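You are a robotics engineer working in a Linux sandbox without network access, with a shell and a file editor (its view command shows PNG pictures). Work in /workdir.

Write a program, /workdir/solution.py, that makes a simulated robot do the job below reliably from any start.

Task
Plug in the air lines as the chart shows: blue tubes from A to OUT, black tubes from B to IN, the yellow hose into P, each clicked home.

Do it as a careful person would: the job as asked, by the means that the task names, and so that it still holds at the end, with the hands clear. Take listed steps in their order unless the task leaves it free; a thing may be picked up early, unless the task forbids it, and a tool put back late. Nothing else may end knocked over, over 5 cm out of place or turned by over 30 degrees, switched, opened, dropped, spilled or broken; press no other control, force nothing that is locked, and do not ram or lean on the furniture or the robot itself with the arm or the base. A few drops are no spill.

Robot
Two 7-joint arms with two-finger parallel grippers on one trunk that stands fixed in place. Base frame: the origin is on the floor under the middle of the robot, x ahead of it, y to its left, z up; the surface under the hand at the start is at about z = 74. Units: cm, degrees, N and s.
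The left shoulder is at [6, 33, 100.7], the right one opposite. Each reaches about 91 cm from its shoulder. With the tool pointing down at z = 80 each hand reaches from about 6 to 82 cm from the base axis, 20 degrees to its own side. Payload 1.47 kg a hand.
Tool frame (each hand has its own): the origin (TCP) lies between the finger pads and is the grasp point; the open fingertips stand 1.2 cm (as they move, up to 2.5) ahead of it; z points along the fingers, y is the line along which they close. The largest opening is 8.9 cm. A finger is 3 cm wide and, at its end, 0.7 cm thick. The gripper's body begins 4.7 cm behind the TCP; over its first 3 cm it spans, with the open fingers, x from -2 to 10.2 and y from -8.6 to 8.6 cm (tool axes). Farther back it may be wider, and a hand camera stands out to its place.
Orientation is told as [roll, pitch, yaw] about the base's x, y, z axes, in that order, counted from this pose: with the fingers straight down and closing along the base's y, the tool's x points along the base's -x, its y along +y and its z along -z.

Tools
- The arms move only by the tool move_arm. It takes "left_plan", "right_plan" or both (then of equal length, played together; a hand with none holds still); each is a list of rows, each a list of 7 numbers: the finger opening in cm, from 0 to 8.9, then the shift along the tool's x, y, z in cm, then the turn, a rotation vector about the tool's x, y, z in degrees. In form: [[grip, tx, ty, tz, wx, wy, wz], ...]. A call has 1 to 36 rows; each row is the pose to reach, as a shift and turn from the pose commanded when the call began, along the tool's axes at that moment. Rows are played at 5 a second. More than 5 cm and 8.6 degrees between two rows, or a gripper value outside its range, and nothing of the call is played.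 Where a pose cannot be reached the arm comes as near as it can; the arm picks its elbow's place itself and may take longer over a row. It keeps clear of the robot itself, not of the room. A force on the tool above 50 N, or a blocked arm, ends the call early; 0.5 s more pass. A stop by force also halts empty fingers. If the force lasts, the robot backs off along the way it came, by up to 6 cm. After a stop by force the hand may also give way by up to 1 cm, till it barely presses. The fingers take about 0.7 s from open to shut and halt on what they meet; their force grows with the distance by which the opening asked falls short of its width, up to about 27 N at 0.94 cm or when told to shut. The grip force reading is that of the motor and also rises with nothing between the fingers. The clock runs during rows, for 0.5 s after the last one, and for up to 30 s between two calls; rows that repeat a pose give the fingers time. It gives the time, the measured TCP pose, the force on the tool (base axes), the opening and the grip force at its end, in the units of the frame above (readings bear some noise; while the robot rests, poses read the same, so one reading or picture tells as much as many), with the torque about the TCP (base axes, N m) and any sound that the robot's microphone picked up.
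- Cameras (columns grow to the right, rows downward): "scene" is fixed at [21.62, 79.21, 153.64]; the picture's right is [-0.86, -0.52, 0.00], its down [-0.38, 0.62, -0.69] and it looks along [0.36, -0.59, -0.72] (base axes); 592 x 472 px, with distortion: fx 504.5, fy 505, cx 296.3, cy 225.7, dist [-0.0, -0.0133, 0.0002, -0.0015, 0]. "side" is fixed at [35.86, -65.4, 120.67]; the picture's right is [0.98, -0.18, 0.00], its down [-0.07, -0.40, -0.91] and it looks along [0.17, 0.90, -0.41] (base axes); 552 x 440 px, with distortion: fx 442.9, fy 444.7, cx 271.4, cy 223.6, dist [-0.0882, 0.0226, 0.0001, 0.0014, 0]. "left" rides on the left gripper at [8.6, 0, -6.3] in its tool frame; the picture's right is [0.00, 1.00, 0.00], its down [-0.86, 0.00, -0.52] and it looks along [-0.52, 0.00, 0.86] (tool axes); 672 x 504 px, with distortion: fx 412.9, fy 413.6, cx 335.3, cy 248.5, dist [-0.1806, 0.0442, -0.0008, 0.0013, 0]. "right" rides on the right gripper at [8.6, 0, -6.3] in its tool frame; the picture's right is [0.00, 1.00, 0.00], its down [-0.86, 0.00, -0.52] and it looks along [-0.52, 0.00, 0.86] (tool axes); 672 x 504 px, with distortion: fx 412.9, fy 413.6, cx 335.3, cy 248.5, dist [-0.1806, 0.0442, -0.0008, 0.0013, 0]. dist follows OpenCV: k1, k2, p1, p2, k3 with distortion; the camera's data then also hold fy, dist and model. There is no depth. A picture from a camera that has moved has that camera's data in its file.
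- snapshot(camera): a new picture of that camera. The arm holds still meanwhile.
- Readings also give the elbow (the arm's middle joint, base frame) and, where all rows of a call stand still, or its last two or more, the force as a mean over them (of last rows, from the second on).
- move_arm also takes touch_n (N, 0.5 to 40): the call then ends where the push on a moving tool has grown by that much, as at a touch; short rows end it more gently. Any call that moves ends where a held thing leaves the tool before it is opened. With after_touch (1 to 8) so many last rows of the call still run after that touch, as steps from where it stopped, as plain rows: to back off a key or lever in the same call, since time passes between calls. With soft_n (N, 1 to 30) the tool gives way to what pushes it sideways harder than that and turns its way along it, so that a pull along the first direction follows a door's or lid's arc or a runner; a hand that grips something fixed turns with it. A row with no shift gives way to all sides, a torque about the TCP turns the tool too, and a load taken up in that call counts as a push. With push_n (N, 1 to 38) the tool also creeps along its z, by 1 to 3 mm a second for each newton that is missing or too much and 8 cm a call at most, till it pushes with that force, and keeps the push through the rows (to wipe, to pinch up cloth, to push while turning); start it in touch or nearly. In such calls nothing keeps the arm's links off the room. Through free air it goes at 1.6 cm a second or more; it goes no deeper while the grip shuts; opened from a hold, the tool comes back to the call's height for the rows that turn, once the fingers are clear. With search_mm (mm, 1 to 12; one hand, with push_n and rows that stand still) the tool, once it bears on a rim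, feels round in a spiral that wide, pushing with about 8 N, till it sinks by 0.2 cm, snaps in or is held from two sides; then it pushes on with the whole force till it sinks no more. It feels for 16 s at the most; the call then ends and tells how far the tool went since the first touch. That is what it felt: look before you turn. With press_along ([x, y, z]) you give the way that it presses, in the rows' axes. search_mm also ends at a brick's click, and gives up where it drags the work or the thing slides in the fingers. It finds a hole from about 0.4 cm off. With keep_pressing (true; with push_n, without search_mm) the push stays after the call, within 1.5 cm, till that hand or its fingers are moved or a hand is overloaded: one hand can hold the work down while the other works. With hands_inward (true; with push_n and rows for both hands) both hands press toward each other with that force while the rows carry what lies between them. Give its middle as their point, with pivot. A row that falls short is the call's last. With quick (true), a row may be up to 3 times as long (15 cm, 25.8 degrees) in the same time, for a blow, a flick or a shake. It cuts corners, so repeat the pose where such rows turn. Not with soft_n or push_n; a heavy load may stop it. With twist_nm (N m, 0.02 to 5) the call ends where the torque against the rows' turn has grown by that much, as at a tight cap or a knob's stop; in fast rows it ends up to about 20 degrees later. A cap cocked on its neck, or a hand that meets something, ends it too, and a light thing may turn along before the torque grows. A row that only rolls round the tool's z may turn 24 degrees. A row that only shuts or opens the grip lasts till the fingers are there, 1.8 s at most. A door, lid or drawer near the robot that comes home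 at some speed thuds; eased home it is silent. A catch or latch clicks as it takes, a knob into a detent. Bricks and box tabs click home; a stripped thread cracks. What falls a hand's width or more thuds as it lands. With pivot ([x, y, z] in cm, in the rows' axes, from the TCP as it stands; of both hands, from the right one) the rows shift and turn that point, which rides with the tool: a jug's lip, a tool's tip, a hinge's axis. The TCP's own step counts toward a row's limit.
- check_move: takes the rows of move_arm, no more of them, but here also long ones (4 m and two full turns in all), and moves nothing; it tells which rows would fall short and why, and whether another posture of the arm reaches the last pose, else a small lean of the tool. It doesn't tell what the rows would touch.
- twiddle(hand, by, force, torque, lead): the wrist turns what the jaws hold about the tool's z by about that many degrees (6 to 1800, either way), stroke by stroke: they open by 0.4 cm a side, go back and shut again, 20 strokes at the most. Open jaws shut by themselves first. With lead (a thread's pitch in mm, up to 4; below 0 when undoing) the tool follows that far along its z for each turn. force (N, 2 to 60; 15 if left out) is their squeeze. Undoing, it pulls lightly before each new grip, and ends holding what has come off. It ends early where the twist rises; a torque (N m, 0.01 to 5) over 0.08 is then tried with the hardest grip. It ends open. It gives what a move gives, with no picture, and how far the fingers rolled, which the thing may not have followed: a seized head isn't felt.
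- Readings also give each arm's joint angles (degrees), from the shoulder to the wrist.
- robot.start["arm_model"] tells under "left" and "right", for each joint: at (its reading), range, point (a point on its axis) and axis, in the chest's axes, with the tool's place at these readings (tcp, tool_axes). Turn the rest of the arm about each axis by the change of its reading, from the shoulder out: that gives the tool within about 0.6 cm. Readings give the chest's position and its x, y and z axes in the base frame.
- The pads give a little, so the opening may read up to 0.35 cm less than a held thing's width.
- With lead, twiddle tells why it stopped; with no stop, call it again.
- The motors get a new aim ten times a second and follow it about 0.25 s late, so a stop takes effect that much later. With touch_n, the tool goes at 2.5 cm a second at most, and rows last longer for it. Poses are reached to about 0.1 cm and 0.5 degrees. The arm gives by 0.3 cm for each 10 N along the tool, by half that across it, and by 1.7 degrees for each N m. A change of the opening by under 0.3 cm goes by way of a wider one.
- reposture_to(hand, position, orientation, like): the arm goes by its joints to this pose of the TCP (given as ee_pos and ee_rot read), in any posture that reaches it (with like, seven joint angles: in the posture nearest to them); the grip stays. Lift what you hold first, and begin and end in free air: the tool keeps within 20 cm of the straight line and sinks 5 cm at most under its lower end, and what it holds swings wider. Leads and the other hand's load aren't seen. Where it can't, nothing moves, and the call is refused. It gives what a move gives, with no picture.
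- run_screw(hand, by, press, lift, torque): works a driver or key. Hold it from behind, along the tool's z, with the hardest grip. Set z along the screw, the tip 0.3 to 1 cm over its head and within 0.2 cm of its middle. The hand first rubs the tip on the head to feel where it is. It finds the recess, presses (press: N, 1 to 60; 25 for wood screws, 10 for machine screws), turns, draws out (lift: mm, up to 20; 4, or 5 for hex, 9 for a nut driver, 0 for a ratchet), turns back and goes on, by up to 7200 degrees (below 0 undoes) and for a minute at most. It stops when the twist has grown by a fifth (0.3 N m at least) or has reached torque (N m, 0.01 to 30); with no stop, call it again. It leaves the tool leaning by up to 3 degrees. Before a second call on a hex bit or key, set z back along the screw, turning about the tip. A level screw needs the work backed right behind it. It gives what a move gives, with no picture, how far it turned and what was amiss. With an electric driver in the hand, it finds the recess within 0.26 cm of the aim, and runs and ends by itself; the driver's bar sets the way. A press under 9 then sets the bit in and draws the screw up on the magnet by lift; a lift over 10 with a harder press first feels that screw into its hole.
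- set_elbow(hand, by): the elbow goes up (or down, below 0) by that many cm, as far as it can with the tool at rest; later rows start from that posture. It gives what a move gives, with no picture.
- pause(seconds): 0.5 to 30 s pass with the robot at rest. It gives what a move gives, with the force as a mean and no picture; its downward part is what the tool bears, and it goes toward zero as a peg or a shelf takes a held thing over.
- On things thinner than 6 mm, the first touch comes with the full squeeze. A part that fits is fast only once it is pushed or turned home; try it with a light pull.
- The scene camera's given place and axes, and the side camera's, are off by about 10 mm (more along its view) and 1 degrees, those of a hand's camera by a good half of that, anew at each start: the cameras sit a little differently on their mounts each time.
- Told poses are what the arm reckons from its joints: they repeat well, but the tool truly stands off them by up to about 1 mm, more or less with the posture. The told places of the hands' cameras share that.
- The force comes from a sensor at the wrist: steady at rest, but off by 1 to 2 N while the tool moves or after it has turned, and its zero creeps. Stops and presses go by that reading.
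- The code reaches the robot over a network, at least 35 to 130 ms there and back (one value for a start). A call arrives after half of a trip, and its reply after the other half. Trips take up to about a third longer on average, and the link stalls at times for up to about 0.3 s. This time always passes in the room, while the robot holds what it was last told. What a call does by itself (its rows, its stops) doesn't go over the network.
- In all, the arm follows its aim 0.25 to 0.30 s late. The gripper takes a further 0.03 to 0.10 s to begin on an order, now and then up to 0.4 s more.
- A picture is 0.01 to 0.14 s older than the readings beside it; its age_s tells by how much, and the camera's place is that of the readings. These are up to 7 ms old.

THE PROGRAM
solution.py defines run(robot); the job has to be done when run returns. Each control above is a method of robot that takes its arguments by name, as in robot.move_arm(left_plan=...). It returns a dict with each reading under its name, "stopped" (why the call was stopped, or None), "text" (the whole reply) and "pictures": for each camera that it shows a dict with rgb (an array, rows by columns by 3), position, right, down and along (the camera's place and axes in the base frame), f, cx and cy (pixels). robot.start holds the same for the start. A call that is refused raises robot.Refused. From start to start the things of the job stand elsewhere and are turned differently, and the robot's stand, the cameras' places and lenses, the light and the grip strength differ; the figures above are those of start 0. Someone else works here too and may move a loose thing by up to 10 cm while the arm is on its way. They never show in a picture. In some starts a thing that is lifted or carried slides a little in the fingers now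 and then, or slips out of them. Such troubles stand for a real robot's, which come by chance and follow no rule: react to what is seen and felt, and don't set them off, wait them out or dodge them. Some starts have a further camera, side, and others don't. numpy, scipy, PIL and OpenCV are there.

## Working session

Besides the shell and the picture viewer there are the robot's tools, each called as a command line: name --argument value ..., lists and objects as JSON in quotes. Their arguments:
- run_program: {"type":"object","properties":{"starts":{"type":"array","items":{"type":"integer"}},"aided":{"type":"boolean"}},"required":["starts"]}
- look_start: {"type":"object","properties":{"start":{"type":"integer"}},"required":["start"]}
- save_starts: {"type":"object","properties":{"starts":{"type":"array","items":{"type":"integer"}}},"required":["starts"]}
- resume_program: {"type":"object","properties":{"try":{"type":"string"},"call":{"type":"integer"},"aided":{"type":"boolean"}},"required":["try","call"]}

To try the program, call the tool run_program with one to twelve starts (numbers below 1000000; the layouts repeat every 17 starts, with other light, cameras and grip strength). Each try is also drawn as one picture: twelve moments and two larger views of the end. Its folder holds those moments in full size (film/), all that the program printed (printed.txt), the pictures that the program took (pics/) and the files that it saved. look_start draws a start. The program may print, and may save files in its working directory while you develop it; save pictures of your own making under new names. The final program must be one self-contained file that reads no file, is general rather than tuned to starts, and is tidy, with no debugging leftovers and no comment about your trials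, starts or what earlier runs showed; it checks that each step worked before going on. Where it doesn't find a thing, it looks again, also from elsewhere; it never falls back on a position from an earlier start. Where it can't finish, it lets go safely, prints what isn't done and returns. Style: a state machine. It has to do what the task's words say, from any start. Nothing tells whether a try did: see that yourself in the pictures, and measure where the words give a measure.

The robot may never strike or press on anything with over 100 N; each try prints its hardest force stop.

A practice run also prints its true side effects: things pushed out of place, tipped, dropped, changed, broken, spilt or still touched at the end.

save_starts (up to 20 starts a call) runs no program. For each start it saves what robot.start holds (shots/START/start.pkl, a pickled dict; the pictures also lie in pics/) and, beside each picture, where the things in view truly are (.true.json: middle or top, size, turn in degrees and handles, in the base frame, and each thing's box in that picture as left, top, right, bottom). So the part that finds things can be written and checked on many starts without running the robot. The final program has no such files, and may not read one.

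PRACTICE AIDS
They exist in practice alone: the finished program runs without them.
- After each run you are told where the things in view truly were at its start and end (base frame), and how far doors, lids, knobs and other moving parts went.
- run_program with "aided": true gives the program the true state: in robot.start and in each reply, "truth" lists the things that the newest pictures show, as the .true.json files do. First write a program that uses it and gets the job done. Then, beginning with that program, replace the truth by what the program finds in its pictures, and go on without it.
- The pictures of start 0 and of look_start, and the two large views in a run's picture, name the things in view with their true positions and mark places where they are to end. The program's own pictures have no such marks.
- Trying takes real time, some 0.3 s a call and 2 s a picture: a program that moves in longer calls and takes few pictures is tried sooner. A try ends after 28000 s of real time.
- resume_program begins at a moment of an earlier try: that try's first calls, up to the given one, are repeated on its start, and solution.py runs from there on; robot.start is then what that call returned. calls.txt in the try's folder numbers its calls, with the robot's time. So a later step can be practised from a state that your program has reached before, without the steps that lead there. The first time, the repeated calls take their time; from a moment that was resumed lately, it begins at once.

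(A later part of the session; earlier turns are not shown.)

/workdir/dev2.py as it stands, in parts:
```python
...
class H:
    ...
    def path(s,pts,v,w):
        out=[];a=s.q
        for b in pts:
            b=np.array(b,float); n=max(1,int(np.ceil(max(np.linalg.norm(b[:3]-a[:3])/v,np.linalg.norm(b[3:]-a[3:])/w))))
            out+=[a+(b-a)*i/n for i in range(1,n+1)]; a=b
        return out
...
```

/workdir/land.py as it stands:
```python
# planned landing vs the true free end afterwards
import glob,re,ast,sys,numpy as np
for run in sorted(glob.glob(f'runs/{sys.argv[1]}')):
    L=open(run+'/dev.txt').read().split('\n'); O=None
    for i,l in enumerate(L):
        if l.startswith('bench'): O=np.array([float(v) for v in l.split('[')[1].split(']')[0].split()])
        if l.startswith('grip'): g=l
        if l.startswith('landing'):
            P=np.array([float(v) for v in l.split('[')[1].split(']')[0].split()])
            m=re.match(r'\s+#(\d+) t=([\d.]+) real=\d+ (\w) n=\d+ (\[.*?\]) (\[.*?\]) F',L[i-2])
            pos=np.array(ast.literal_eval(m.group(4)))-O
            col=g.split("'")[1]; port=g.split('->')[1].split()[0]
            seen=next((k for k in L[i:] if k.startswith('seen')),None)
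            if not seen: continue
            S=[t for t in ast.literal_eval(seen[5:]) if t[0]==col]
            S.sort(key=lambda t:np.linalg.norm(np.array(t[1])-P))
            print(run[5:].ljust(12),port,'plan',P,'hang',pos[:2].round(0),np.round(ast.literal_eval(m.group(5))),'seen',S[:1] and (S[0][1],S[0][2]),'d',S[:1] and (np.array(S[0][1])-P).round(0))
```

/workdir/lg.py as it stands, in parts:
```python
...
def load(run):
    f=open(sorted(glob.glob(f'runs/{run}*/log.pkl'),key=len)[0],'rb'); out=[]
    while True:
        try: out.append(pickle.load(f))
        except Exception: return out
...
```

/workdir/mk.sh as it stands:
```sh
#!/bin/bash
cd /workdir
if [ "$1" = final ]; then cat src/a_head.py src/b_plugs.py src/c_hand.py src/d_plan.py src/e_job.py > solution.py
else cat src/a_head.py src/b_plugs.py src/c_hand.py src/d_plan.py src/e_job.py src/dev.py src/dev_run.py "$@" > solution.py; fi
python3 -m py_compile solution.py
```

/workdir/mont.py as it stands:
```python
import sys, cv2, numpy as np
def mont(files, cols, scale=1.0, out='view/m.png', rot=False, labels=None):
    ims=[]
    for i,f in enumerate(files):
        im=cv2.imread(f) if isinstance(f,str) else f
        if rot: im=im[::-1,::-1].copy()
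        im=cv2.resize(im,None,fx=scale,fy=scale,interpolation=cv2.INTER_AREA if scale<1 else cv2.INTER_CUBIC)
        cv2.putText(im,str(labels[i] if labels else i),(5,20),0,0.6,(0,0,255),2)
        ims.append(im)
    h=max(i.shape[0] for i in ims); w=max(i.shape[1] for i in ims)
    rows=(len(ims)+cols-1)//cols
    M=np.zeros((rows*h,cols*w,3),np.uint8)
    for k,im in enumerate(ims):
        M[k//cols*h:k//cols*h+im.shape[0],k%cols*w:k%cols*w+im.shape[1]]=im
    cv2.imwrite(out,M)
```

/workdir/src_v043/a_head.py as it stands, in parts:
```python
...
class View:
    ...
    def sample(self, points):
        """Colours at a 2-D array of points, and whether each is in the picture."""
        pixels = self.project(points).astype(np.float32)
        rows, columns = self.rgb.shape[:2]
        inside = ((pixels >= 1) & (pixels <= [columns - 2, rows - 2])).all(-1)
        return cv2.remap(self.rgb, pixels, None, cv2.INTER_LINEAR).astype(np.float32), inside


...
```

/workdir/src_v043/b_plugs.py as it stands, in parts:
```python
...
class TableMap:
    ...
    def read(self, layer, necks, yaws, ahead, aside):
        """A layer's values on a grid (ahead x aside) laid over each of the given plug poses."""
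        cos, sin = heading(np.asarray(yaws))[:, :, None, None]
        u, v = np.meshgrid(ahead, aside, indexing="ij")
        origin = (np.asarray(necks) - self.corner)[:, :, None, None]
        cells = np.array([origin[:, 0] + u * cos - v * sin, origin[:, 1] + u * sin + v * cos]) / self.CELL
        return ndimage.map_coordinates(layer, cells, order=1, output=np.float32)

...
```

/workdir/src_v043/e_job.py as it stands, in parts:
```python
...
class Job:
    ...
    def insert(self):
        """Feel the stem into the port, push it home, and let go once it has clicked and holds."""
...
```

```bash
cd /workdir; python3 sh.py 043_start125 128 170 -m; echo; echo ======; python3 sh.py 043_start127 | grep -n -B3 -A6 "lost its hold"; python3 land.py '043*'
```

```text
seen [('blue', [-0.9, -16.1], -84, 0.9), ('black', [-8.0, -2.4], -90, 0.88), ('yellow', [-28.7, -26.7], 74, 0.82), ('black', [-20.3, 5.5], -104, 0.78), ('black', [-8.1, 41.8], 90, 0.66), ('black', [-11.7, 49.2], 86, 0.58)]
== CHOOSE  # 128
grip right ('blue', [-0.9, -16.1], -84, 0.9) 1.05 0 24  room 1.08 strain 0.0 -> ('blue', [-12.3, -14.6], -84, 0.9) depth 0.05
== PICK  # 128
  #129 t=269.5 l n=9 [30.0, 61.95, 104.78] [0.0, -0.4, 70.1] F [-0.2, -0.5, -0.3] w 8.84 0.1 q [2, -29, -42, 123, -20, 80, -142]
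  #130 t=271.0 l n=0 [30.02, 61.96, 104.8] [0.0, -0.4, 70.1] F [0.2, -0.4, -0.2] w 8.84 0.0 q [-33, -21, -14, 124, -6, 76, -155]
  #131 t=276.4 r n=20 [58.03, -6.03, 88.54] [24.2, -0.3, -84.2] F [0.8, 0.1, 0.3] w 2.88 0.1 q [-19, 25, 52, 116, -53, 35, -28]
  #133 t=278.1 r n=4 [61.83, -5.36, 79.31] [23.8, 0.2, -83.7] F [0.6, -0.1, 0.3] w 2.88 0.1 q [-8, 40, 39, 107, -67, 31, -21]
  #134 t=279.2 r n=2 [62.56, -5.25, 78.1] [24.0, -0.3, -84.3] F [0.5, -0.1, 0.4] w 2.88 0.1 q [-6, 42, 37, 105, -68, 31, -20]
  #135 t=281.7 r n=10 [63.03, -5.18, 77.12] [24.0, -0.3, -84.3] F [0.2, 0.0, 0.4] w 2.88 0.0 q [-5, 44, 36, 104, -69, 31, -19] the force on the tool changed by as much as was asked{'stopped in row 10 (right hand)': "the force on t
  #136 t=283.1 r n=3 [63.03, -5.18, 77.13] [24.0, -0.3, -84.2] F [0.25, 0.11, 0.13] w 1.24 22.7 q [-5, 44, 36, 104, -69, 31, -19]
grip right ('blue', [-0.9, -16.1], -84, 0.9) 1.05 0 24  room 1.08 strain 0.0 -> ('blue', [-12.3, -14.6], -84, 0.9) depth 0.75
== PUT_DOWN  # 136
  #137 t=284.5 r n=9 [60.93, -5.21, 79.86] [24.1, -0.1, -84.3] F [0.5, 0.6, 0.9] w 0.0 19.2 q [-7, 38, 38, 109, -66, 31, -20] the held thing left the tool{'stopped in row 4 (right hand)': 'the held thing left the tool
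!! Setback('the right hand lost its hold')
== RECOVER  # 137
  #138 t=286.1 r n=3 [61.02, -5.25, 79.92] [24.2, -0.2, -84.3] F [0.29, 0.33, 0.07] w 2.8 0.1 q [-7, 38, 38, 109, -66, 31, -20]
  #139 t=287.2 r n=2 [57.69, -5.56, 87.19] [24.2, -0.2, -84.3] F [-0.1, 0.3, -0.1] w 2.8 0.0 q [-15, 25, 47, 117, -54, 33, -27]
  #140 t=290.4 r n=13 [35.06, -29.89, 106.88] [0.3, 0.0, -45.0] F [-0.5, 0.3, -0.5] w 2.8 0.0 q [-20, -39, 18, 132, 12, 86, -142]
== INSPECT  # 140
  #141 t=294.2 r n=11 [52.86, -5.41, 93.23] [-0.5, -31.7, -7.7] F [-0.4, 0.0, -0.1] w 8.88 0.3 q [-34, 15, 73, 124, -59, 43, -94]
  #143 t=299.4 r n=18 [30.01, -62.04, 104.56] [0.2, 0.2, -69.9] F [-0.1, 0.4, -0.4] w 8.88 0.0 q [-136, 64, 125, 119, -49, 104, -114]
  #144 t=303.0 r n=0 [30.04, -61.99, 104.57] [0.3, 0.4, -70.0] F [-0.6, 0.4, -0.3] w 8.88 0.1 q [-33, -20, -14, 124, -5, 76, -156]
  #145 t=306.5 l n=14 [52.96, 25.3, 93.5] [-0.1, -32.0, 8.4] F [0.0, -0.4, -0.6] w 8.84 0.1 q [-14, -12, 25, 147, -20, 14, -142]
== SURVEY  # 146
  #147 t=309.9 l n=13 [39.28, -12.0, 110.65] [0.1, -0.2, -0.1] F [0.1, -0.1, -0.4] w 8.84 0.0 q [21, 24, 46, 70, -17, 93, -116]
  #148 t=311.6 l n=0 [39.31, -11.99, 110.67] [0.0, -0.2, 0.1] F [-0.2, 0.1, 0.1] w 8.84 0.2 q [52, 18, 2, 70, -1, 91, -126]
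  #150 t=314.2 l n=9 [39.56, 16.03, 110.76] [0.2, -0.1, 0.0] F [-0.6, -0.5, -0.3] w 8.84 0.1 q [38, -20, -8, 113, -3, 86, -150]
  #152 t=318.0 l n=15 [47.89, 45.52, 106.72] [0.1, -0.1, 89.9] F [0.2, -0.2, -0.3] w 8.84 0.0 q [13, -9, -27, 109, -4, 79, -103]
  #154 t=320.1 l n=6 [47.88, 58.61, 99.78] [0.0, 0.0, 90.0] F [0.1, 0.0, -0.5] w 8.84 0.0 q [5, 4, -37, 108, 2, 69, -123]
  #155 t=321.7 l n=0 [47.87, 58.61, 99.76] [0.0, 0.0, 90.0] F [0.0, -0.4, -0.3] w 8.84 0.1 q [-26, 3, -6, 108, 0, 69, -122]
  #157 t=325.5 l n=15 [54.33, 29.98, 103.77] [-0.1, -0.1, -180.0] F [0.1, -0.1, -0.1] w 8.84 0.1 q [-8, 1, 12, 104, 0, 75, 4]
  #159 t=329.3 l n=15 [47.9, -1.38, 103.93] [-0.1, 0.1, 90.2] F [0.1, -0.2, -0.5] w 8.84 0.0 q [7, 15, 38, 90, -9, 78, -44]
  #160 t=330.8 l n=0 [47.93, -1.37, 103.95] [0.1, 0.1, 90.3] F [0.2, -0.1, -0.2] w 8.84 0.0 q [38, 12, 1, 90, 0, 78, -50]
seen [('blue', [-1.4, -16.2], -84, 0.95), ('black', [-8.0, -2.5], -90, 0.87), ('black', [-8.1, 42.2], 90, 0.86), ('black', [-20.2, 5.6], -100, 0.81), ('yellow', [-28.8, -26.8], 74, 0.81), ('black', [-11.8, 49.3], 87, 0.7)]
== CHOOSE  # 161
grip left ('blue', [-1.4, -16.2], -84, 0.95) 1.05 0 16  room 1.11 strain 0.28 -> ('blue', [-6.3, -16.2], -84, 0.95) depth 0.75
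== PICK  # 161
  #162 t=337.9 l n=23 [57.31, -4.98, 94.9] [10.8, 7.4, -117.1] F [-0.2, -0.4, -0.1] w 2.8 0.1 q [53, 28, -17, 87, -2, 57, 101]
  #163 t=339.8 l n=6 [59.32, -5.66, 88.91] [16.0, -0.4, -83.8] F [-0.3, 0.0, -0.6] w 2.8 0.0 q [58, 35, -25, 89, 4, 47, 133]
  #165 t=341.5 l n=4 [62.15, -5.5, 79.37] [16.2, 0.3, -83.9] F [-0.5, -0.5, -0.4] w 2.8 0.0 q [54, 47, -22, 85, 7, 39, 131]
  #166 t=342.5 l n=2 [62.51, -5.45, 78.04] [15.8, 0.1, -84.0] F [0.3, 0.0, 0.0] w 2.8 0.0 q [53, 49, -21, 84, 8, 38, 131]
  #167 t=345.2 l n=11 [62.87, -5.37, 76.89] [15.7, 0.1, -83.9] F [-0.1, -0.1, 0.7] w 2.8 0.1 q [52, 51, -21, 83, 8, 38, 131] the force on the tool changed by as much as was asked{'stopped in row 11 (left hand)': "the force on the 
  #168 t=346.6 l n=3 [62.87, -5.37, 76.89] [15.7, 0.1, -83.9] F [-0.15, -0.12, 0.3] w 1.44 22.9 q [52, 51, -21, 83, 8, 37, 131]
grip left ('blue', [-1.4, -16.2], -84, 0.95) 1.05 0 16  room 1.11 strain 0.28 -> ('blue', [-6.3, -16.2], -84, 0.95) depth 0.42
== PUT_DOWN  # 168
  #169 t=348.5 l n=6 [57.61, -5.38, 77.95] [16.2, -0.2, -84.1] F [-0.2, -0.2, -0.1] w 1.44 22.5 q [59, 42, -23, 97, 6, 32, 134]
  #170 t=350.9 l n=14 [57.63, -5.35, 76.89] [16.2, -0.2, -84.1] F [-0.1, -0.1, 0.0] w 1.44 22.6 q [59, 44, -23, 97, 7, 31, 134] the force on the tool changed by as much as was asked{'stopped in row 9 (left hand)': "the force on th

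======
25-== INSERT  # 155 == SURVEY  # 162 seen [('black', [-8.4, -2.3], -84, 0.82), ('black', [-18.2, -2.4], -87, 0.77), ('blue', [-21.3, 33.0], 76, 0.76), ('yellow', [-25.5, -26.8], 72, 0.73), ('black', [-10.4, 42.0], 94, 0.7), ('black', [-19.5, 42.0], 90, 0.66)]
26-== CHOOSE  # 171 grip left ('blue', [-21.3, 33.0], 76, 0.76) 1.05 0 0  room 0.07 strain 0.0 -> ('blue', [-25.8, 33.0], 76, 0.76) depth -0.1
27-== PICK  # 171 grip left ('blue', [-21.3, 33.0], 76, 0.76) 1.05 0 0  room 0.07 strain 0.0 -> ('blue', [-25.8, 33.0], 76, 0.76) depth 0.6
28:== PUT_DOWN  # 177 !! Setback('the left hand lost its hold')
29-== RECOVER  # 178 == INSPECT  # 181 == SURVEY  # 186 seen [('blue', [-21.1, 33.0], 78, 0.83), ('black', [-8.4, -2.3], -84, 0.78), ('yellow', [-25.4, -26.8], 72, 0.77), ('black', [-18.2, -2.4], -86, 0.75), ('black', [-10.5, 42.0], 93, 0.72), ('black', [-19.5, 42.1], 88, 0.66), ('black', [-20.8, 28.2], -90, 0.38)]
30-== CHOOSE  # 201 grip left ('blue', [-21.1, 33.0], 78, 0.83) -2.4 0 0.0  room 0.02 strain 0.0 -> ('blue', [-25.9, 32.9], 78, 0.83) depth 0.6
31-== PICK  # 201 grip left ('blue', [-21.1, 33.0], 78, 0.83) -2.4 0 0.0  room 0.02 strain 0.0 -> ('blue', [-25.9, 32.9], 78, 0.83) depth 0.47
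32-== PUT_DOWN  # 207 == SURVEY  # 211 seen [('black', [-8.4, -2.2], -84, 0.81), ('yellow', [-25.4, -26.9], 72, 0.77), ('black', [-18.2, -2.3], -86, 0.72), ('black', [-10.5, 42.0], 93, 0.68), ('blue', [-26.8, 32.8], 98, 0.65), ('black', [-19.3, 42.2], 94, 0.59)]
33-== CHOOSE  # 219 grip left ('blue', [-26.8, 32.8], 98, 0.65) 1.05 0.0 0.0  room 1.15 strain 0.0 -> pusher OUT depth 0.47
34-== PICK  # 219 grip left ('blue', [-26.8, 32.8], 98, 0.65) 1.05 0.0 0.0  room 1.15 strain 0.0 -> pusher OUT depth -0.08
043_start119 2A plan [-21.5 -40.1] hang [-16. -32.] [-36.   4.  57.] seen ([-23.2, -39.6], -81) d [-2.  0.]
043_start119 1A plan [-21.5  35.3] hang [-13.  40.] [-32. -22.  23.] seen ([-20.1, 34.5], 69) d [ 1. -1.]
043_start119 2B plan [-18.8 -36.7] hang [-14. -28.] [-30.   4.  62.] seen ([-18.0, -35.2], -68) d [1. 2.]
043_start119 1B plan [-24.1  38.5] hang [-16.  43.] [-32. -21.  28.] seen ([-22.3, 39.4], 80) d [2. 1.]
043_start120 2A plan [-18.8 -41.5] hang [-14. -33.] [-15.   0.  65.] seen ([-18.8, -39.6], -72) d [0. 2.]
043_start120 1A plan [-24.1  33.7] hang [-17.  40.] [-36. -12.  40.] seen ([-23.3, 33.0], 81) d [ 1. -1.]
043_start120 2B plan [-18.8 -36.7] hang [-14. -28.] [-10.   0.  65.] seen ([-15.4, -35.6], -62) d [3. 1.]
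043_start120 1B plan [-20.   37.5] hang [-13.  44.] [-32. -22.  44.] seen ([-19.5, 40.1], 80) d [0. 3.]
043_start121 2A plan [-18.8 -41.5] hang [-13. -33.] [-36.  12.  57.] seen ([-21.2, -38.6], -75) d [-2.  3.]
043_start121 1A plan [-21.5  35.3] hang [-12.  39.] [-36. -12.  14.] seen ([-24.2, 35.0], 87) d [-3. -0.]
043_start121 2B plan [-18.8 -36.7] hang [-14. -28.] [-31.   8.  60.] seen ([-19.5, -35.0], -70) d [-1.  2.]
043_start121 1B plan [-24.1  38.5] hang [-14.  42.] [-40.   0.  13.] seen ([-26.5, 38.0], 90) d [-2. -0.]
043_start122 2A plan [-18.8 -41.5] hang [-14. -32.] [-20.   0.  65.] seen ([-19.5, -42.0], -76) d [-1. -0.]
043_start122 1A plan [-20.   32.7] hang [-12.  38.] [-33. -21.  34.] seen ([-21.9, 33.4], 72) d [-2.  1.]
043_start122 2B plan [-18.8 -36.7] hang [-14. -28.] [-15.  -0.  65.] seen ([-20.0, -34.2], -70) d [-1.  2.]
043_start122 1B plan [-22.4  36. ] hang [-15.  42.] [-33. -22.  40.] seen ([-25.3, 35.9], 84) d [-3. -0.]
043_start123 2A plan [-18.8 -41.5] hang [-13. -33.] [-36.  12.  56.] seen ([-17.5, -38.8], -64) d [1. 3.]
043_start123 1A plan [-24.1  33.7] hang [-15.  38.] [-33. -22.  22.] seen ([-24.0, 30.6], 78) d [ 0. -3.]
043_start123 2B plan [-16.  -37.9] hang [-11. -29.] [-36.   8.  64.] seen ([-11.0, -33.7], -48) d [5. 4.]
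043_start123 1B plan [-24.1  38.5] hang [-16.  43.] [-32. -21.  29.] seen [] d []
043_start124 2A plan [-18.8 -41.5] hang [-13. -33.] [-36.  12.  56.] seen ([-17.0, -38.4], -62) d [2. 3.]
043_start124 1A plan [-16.   37.9] hang [-7. 42.] [-33. -21.  20.] seen ([-15.1, 32.3], 56) d [ 1. -6.]
043_start124 2B plan [-18.8 -36.7] hang [-14. -28.] [-31.   8.  60.] seen ([-17.8, -35.9], -68) d [1. 1.]
043_start124 1B plan [-13.1  43.6] hang [-5. 48.] [-28. -27.  26.] seen ([-11.5, 43.8], 68) d [2. 0.]
043_start125 2A plan [-20.  -37.5] hang [-14. -30.] [-40.   0.  60.] seen ([-11.9, -38.3], -50) d [ 8. -1.]
043_start125 1A plan [-22.4  31.2] hang [-13.  34.] [-33. -22.  13.] seen ([-23.4, 34.7], 81) d [-1.  4.]
043_start125 2B plan [-18.8 -36.7] hang [-13. -28.] [-36.  12.  57.] seen ([-20.2, -34.3], -74) d [-1.  2.]
043_start125 1B plan [-21.5  40.1] hang [-13.  44.] [-32. -22.  23.] seen ([-21.8, 39.6], 78) d [-0. -0.]
043_start126 2A plan [-21.5 -40.1] hang [-15. -32.] [-36.   8.  54.] seen ([-22.4, -40.2], -80) d [-1. -0.]
043_start126 1A plan [-22.4  31.2] hang [-11.  32.] [-40.   0.  -0.] seen ([-25.0, 27.9], 81) d [-3. -3.]
043_start126 2B plan [-18.8 -36.7] hang [-14. -28.] [-31.   8.  60.] seen ([-22.6, -33.6], -75) d [-4.  3.]
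043_start126 1B plan [-18.8  41.5] hang [-10.  46.] [-32. -21.  26.] seen ([-17.3, 37.5], 63) d [ 2. -4.]
043_start127 2A plan [-18.8 -41.5] hang [-14. -33.] [-25.   5.  63.] seen ([-19.7, -40.9], -81) d [-1.  1.]
043_start127 1A plan [-24.1  33.7] hang [-16.  39.] [-32. -21.  33.] seen ([-21.3, 33.0], 76) d [ 3. -1.]
043_start127 2B plan [-16.  -37.9] hang [-11. -29.] [-21.  14.  65.] seen ([-16.5, -35.8], -64) d [-0.  2.]
043_start127 1B plan [-24.1  38.5] hang [-17.  44.] [-32. -22.  39.] seen ([-22.2, 39.2], 80) d [2. 1.]
```

```bash
cd /workdir; grep -h "^grip" runs/0{31,38,43}_*/dev.txt | awk '!/ 1.05 0.0 0.0  room/' | grep -v "depth 0.0$" | grep -E " (1.05|-2.4) (0|180) (-?8|-?16|-?24) " | head -60
```

```text
grip left ('black', [-5.8, 34.8], 87, 0.84) 1.05 0 -8 room 0.92 strain 0.0 -> ('black', [-6.5, 42.0], 90, 0.84) depth -0.18
grip left ('black', [-5.8, 34.8], 87, 0.84) 1.05 0 -8 room 0.92 strain 0.0 -> ('black', [-6.5, 42.0], 90, 0.84) depth 0.18
grip left ('black', [-4.9, 36.7], 94, 0.73) 1.05 0 -16 room 1.1 strain 0.0 -> ('black', [-6.5, 40.4], 90, 0.73) depth -0.12
grip left ('black', [-4.9, 36.7], 94, 0.73) 1.05 0 -16 room 1.1 strain 0.0 -> ('black', [-6.5, 40.4], 90, 0.73) depth 0.47
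grip left ('blue', [-3.7, 29.4], 90, 0.86) 1.05 0 -16 room 1.1 strain 0.0 -> ('blue', [-3.5, 39.9], 90, 0.86) depth -0.05
grip left ('blue', [-3.7, 29.4], 90, 0.86) 1.05 0 -16 room 1.1 strain 0.0 -> ('blue', [-3.5, 39.9], 90, 0.86) depth 0.4
grip left ('black', [-2.6, 28.5], 86, 0.77) 1.05 0 -16 room 1.12 strain 0.0 -> ('black', [-8.0, 42.0], 90, 0.77) depth -0.02
grip left ('black', [-2.6, 28.5], 86, 0.77) 1.05 0 -16 room 1.12 strain 0.0 -> ('black', [-8.0, 42.0], 90, 0.77) depth 0.49
grip left ('blue', [-5.0, 23.3], 86, 0.8) 1.05 0 -8 room 0.01 strain 0.0 -> ('blue', [-10.8, 23.3], 86, 0.8) depth 0.01
grip left ('blue', [-5.0, 23.3], 86, 0.8) 1.05 0 -8 room 0.01 strain 0.0 -> ('blue', [-10.8, 23.3], 86, 0.8) depth 0.43
grip left ('black', [-3.5, 20.5], 93, 0.68) 1.05 0 -16 room 0.96 strain 0.0 -> ('black', [-6.5, 42.0], 90, 0.68) depth -0.01
grip left ('black', [-3.5, 20.5], 93, 0.68) 1.05 0 -16 room 0.96 strain 0.0 -> ('black', [-6.5, 42.0], 90, 0.68) depth 0.47
grip left ('black', [-4.9, 36.7], 94, 0.71) 1.05 0 -8 room 1.05 strain 0.0 -> ('black', [-5.0, 42.0], 90, 0.71) depth -0.12
grip left ('black', [-4.9, 36.7], 94, 0.71) 1.05 0 -8 room 1.05 strain 0.0 -> ('black', [-5.0, 42.0], 90, 0.71) depth 0.2
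grip left ('blue', [-4.4, 36.9], 72, 0.74) 1.05 0 -8 room 1.09 strain 0.0 -> ('blue', [-8.9, 38.4], 72, 0.74) depth 0.02
grip left ('blue', [-4.4, 36.9], 72, 0.74) 1.05 0 -8 room 1.09 strain 0.0 -> ('blue', [-8.9, 38.4], 72, 0.74) depth 0.14
grip left ('blue', [-3.8, -15.2], -90, 0.74) 1.05 0 8 room 0.84 strain 0.0 -> ('blue', [-14.0, -15.2], -90, 0.74) depth 0.12
grip left ('blue', [-5.7, 36.1], 52, 0.79) 1.05 0 -8 room 0.02 strain 0.0 -> ('blue', [-14.3, 33.1], 52, 0.79) depth -0.06
grip left ('blue', [-5.7, 36.1], 52, 0.79) 1.05 0 -8 room 0.02 strain 0.0 -> ('blue', [-14.3, 33.1], 52, 0.79) depth 0.75
grip left ('blue', [-1.3, 39.1], 90, 0.77) 1.05 180 16 room 1.15 strain 0.0 -> ('blue', [-3.5, 43.6], 90, 0.77) depth 0.03
grip left ('blue', [-1.3, 39.1], 90, 0.77) 1.05 180 16 room 1.15 strain 0.0 -> ('blue', [-3.5, 43.6], 90, 0.77) depth 0.52
grip left ('yellow', [-12.7, -6.2], 56, 0.86) 1.05 0 -8 room 0.29 strain 0.0 -> ('yellow', [-15.7, -3.2], 56, 0.86) depth -0.11
grip left ('yellow', [-12.7, -6.2], 56, 0.86) 1.05 0 -8 room 0.29 strain 0.0 -> ('yellow', [-15.7, -3.2], 56, 0.86) depth 0.14
grip left ('black', [-2.9, 28.7], 88, 0.66) 1.05 0 -16 room 1.04 strain 0.0 -> ('black', [-8.0, 42.0], 90, 0.66) depth -0.04
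grip left ('black', [-2.9, 28.7], 88, 0.66) 1.05 0 -16 room 1.04 strain 0.0 -> ('black', [-8.0, 42.0], 90, 0.66) depth 0.45
grip left ('black', [-5.7, 34.7], 87, 0.72) 1.05 0 -8  room 1.15 strain 0.0 -> ('black', [-6.5, 42.0], 90, 0.72) depth -0.2
grip left ('black', [-5.7, 34.7], 87, 0.72) 1.05 0 -8  room 1.15 strain 0.0 -> ('black', [-6.5, 42.0], 90, 0.72) depth 0.28
grip left ('black', [-5.0, 36.5], 94, 0.73) 1.05 0 -16  room 1.1 strain 0.0 -> ('black', [-6.5, 40.4], 90, 0.73) depth -0.15
grip left ('black', [-5.0, 36.5], 94, 0.73) 1.05 0 -16  room 1.1 strain 0.0 -> ('black', [-6.5, 40.4], 90, 0.73) depth 0.45
grip left ('blue', [-3.3, 36.4], 70, 0.82) 1.05 0 -16  room 1.02 strain 0.0 -> ('blue', [-7.3, 36.4], 70, 0.82) depth -0.04
grip left ('blue', [-3.3, 36.4], 70, 0.82) 1.05 0 -16  room 1.02 strain 0.0 -> ('blue', [-7.3, 36.4], 70, 0.82) depth 0.5
grip left ('blue', [-3.6, 29.4], 90, 0.82) 1.05 0 -16  room 1.15 strain 0.0 -> ('blue', [-12.5, 29.4], 90, 0.82) depth -0.01
grip left ('blue', [-3.6, 29.4], 90, 0.82) 1.05 0 -16  room 1.15 strain 0.0 -> ('blue', [-12.5, 29.4], 90, 0.82) depth 0.51
grip right ('blue', [-0.9, -16.1], -84, 0.9) 1.05 0 24  room 1.08 strain 0.0 -> ('blue', [-12.3, -14.6], -84, 0.9) depth 0.05
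grip right ('blue', [-0.9, -16.1], -84, 0.9) 1.05 0 24  room 1.08 strain 0.0 -> ('blue', [-12.3, -14.6], -84, 0.9) depth 0.75
grip left ('blue', [-1.4, -16.2], -84, 0.95) 1.05 0 16  room 1.11 strain 0.28 -> ('blue', [-6.3, -16.2], -84, 0.95) depth 0.75
grip left ('blue', [-1.4, -16.2], -84, 0.95) 1.05 0 16  room 1.11 strain 0.28 -> ('blue', [-6.3, -16.2], -84, 0.95) depth 0.42
grip left ('blue', [-1.3, 39.0], 90, 0.73) 1.05 180 16  room 1.15 strain 0.0 -> ('blue', [-5.0, 42.0], 90, 0.73) depth -0.01
grip left ('blue', [-1.3, 39.0], 90, 0.73) 1.05 180 16  room 1.15 strain 0.0 -> ('blue', [-5.0, 42.0], 90, 0.73) depth 0.35
```

```bash
cd /workdir; ls shots | tr '\n' ' '; ls shots/0 shots/0/pics 2>/dev/null; ls runs/043_start119 runs/043_start119/film | head -40; cat lg.py
```

```text
0 1 10 11 12 13 14 15 16 17 18 19 2 20 21 22 23 24 25 26 27 28 29 3 30 31 32 33 38 4 41 5 50 6 7 8 9 shots/0:
pics
start.pkl

shots/0/pics:
000_left.json
000_left.png
000_left.true.json
000_right.json
000_right.png
000_right.true.json
000_scene.json
000_scene.png
000_scene.true.json
000_side.json
000_side.png
000_side.true.json
runs/043_start119:
calls.txt
dev.txt
film
film.png
log.pkl
pics
printed.txt
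solution.py

runs/043_start119/film:
00_0s.png
01_33s.png
02_62s.png
03_92s.png
04_123s.png
05_162s.png
06_204s.png
07_257s.png
08_321s.png
09_399s.png
10_493s.png
11_605s.png
import pickle,glob,numpy as np,cv2,sys
from mont import mont
def load(run):
    f=open(sorted(glob.glob(f'runs/{run}*/log.pkl'),key=len)[0],'rb'); out=[]
    while True:
        try: out.append(pickle.load(f))
        except Exception: return out
def img(e):
    im=e[2]['pictures'][e[1]]['rgb'][...,::-1]
    return (im[::-1,::-1] if e[1] in('left','right') else im).copy()
if __name__=='__main__':
    L=load(sys.argv[1]); sel=[e for e in L if eval(sys.argv[2],{'n':e[0],'c':e[1]})]
    mont([img(e) for e in sel],int(sys.argv[3]),float(sys.argv[4]),'view/a.png',labels=[e[0] for e in sel])
```

```bash
cd /workdir; cat > t_chart.py <<'EOF'
import pickle,numpy as np,cv2,sys
sys.path.insert(0,'.')
import importlib.util
src=open('src/a_head.py').read(); G={}; exec(src,G)
ST=[(65,15),(55,25),(60,10),(60,25),(65,15),(60,10),(65,10),(60,10),(60,20),(55,25),(60,25),(65,5),(55,15),(65,5),(60,10),(60,15),(60,10)]
ims=[]
for s in range(17):
    st=pickle.load(open(f'shots/{s}/start.pkl','rb'))
    best=None
    for cam in st['pictures']:
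        v=G['View'](st['pictures'][cam],frame=G['Frame']((*ST[s],74)))
        z,y=np.meshgrid(np.arange(38,8,-0.12),np.arange(28,-28,-0.12),indexing='ij')
        im,ins=v.sample(np.stack([np.full_like(y,11.),y,z],-1))
        if cam=='scene': best=im
    im=np.clip(best,0,255).astype(np.uint8)[...,::-1].copy(); cv2.putText(im,str(s),(5,20),0,0.7,(0,0,255),2); ims.append(im)
ims.append(np.zeros_like(ims[0]))
cv2.imwrite('view/a.png',np.vstack([np.hstack(ims[i:i+3]) for i in range(0,18,3)]))
EOF
python3 t_chart.py
```

```text
(no output)
```

View /workdir/view/a.png

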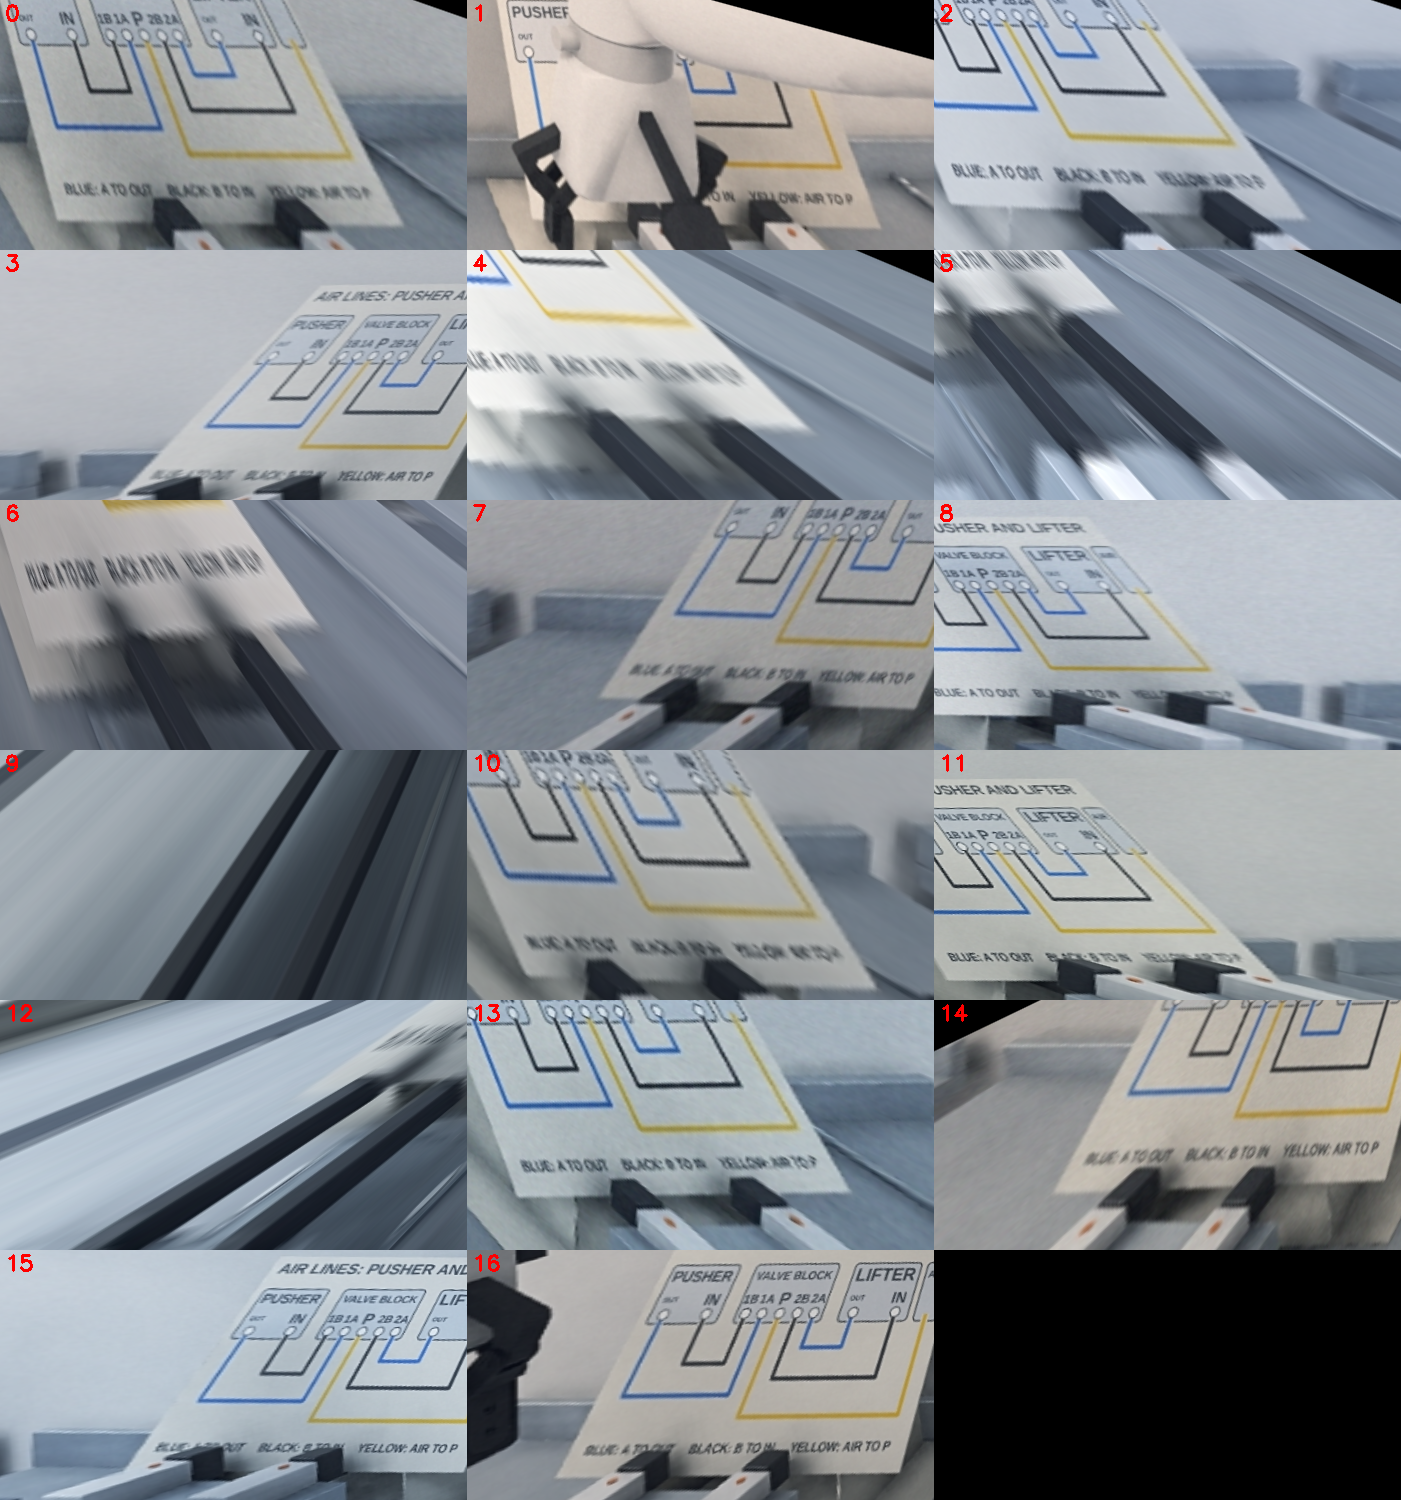

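```bash
cd /workdir; cat > t_chart.py <<'EOF'
import pickle,numpy as np,cv2,sys
src=open('src/a_head.py').read(); G={}; exec(src,G)
ST=[(65,15),(55,25),(60,10),(60,25),(65,15),(60,10),(65,10),(60,10),(60,20),(55,25),(60,25),(65,5),(55,15),(65,5),(60,10),(60,15),(60,10)]
ims=[]
for s in (1,18,4,21,38,5,22,6,23,9,26,12,29):
    st=pickle.load(open(f'shots/{s}/start.pkl','rb'))
    for cam in ('scene','side'):
        if cam not in st['pictures']: continue
        v=G['View'](st['pictures'][cam],frame=G['Frame']((*ST[s%17],74)))
        z,y=np.meshgrid(np.arange(42,4,-0.2),np.arange(32,-32,-0.2),indexing='ij')
        im,ins=v.sample(np.stack([np.full_like(y,22.),y,z],-1))
        im=np.clip(im,0,255).astype(np.uint8)[...,::-1].copy(); cv2.putText(im,f'{s}({s%17}){cam}',(5,20),0,0.6,(0,0,255),2); ims.append(im)
while len(ims)%4: ims.append(np.zeros_like(ims[0]))
cv2.imwrite('view/a.png',np.vstack([np.hstack(ims[i:i+4]) for i in range(0,len(ims),4)]))
EOF
python3 t_chart.py
```

```text
(no output)
```

View /workdir/view/a.png

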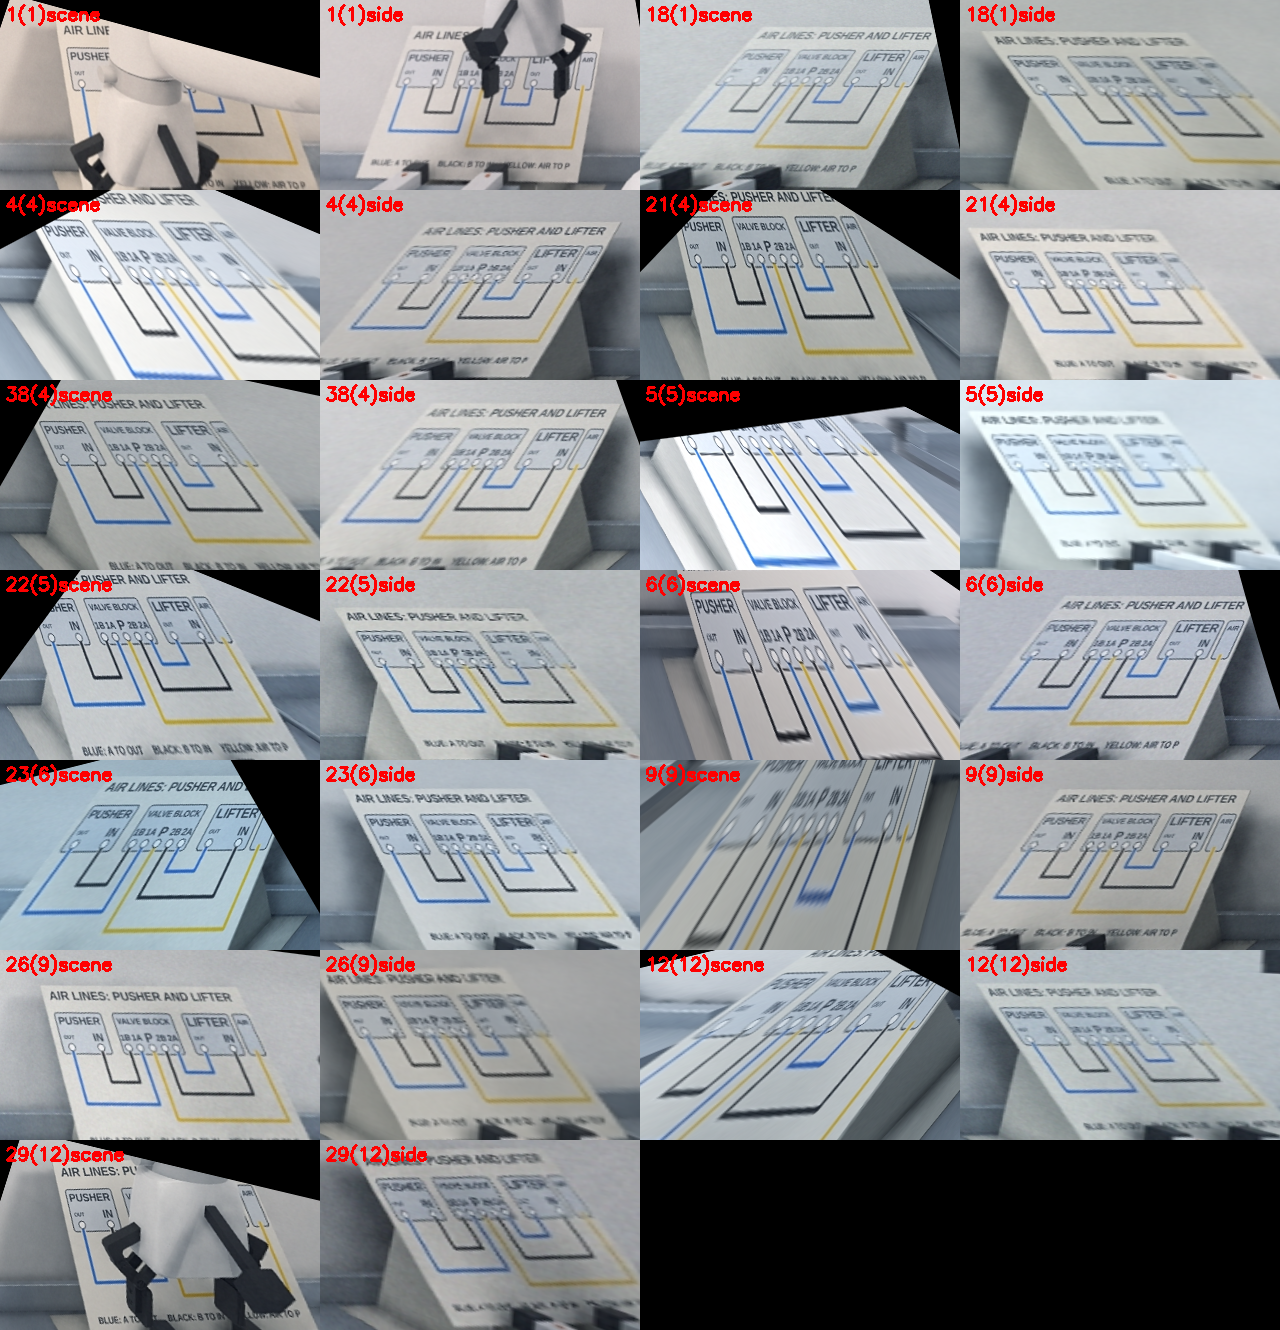

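```bash
cd /workdir; ./mk.sh; diff -rq src src_v043
```

```text
(no output)
```

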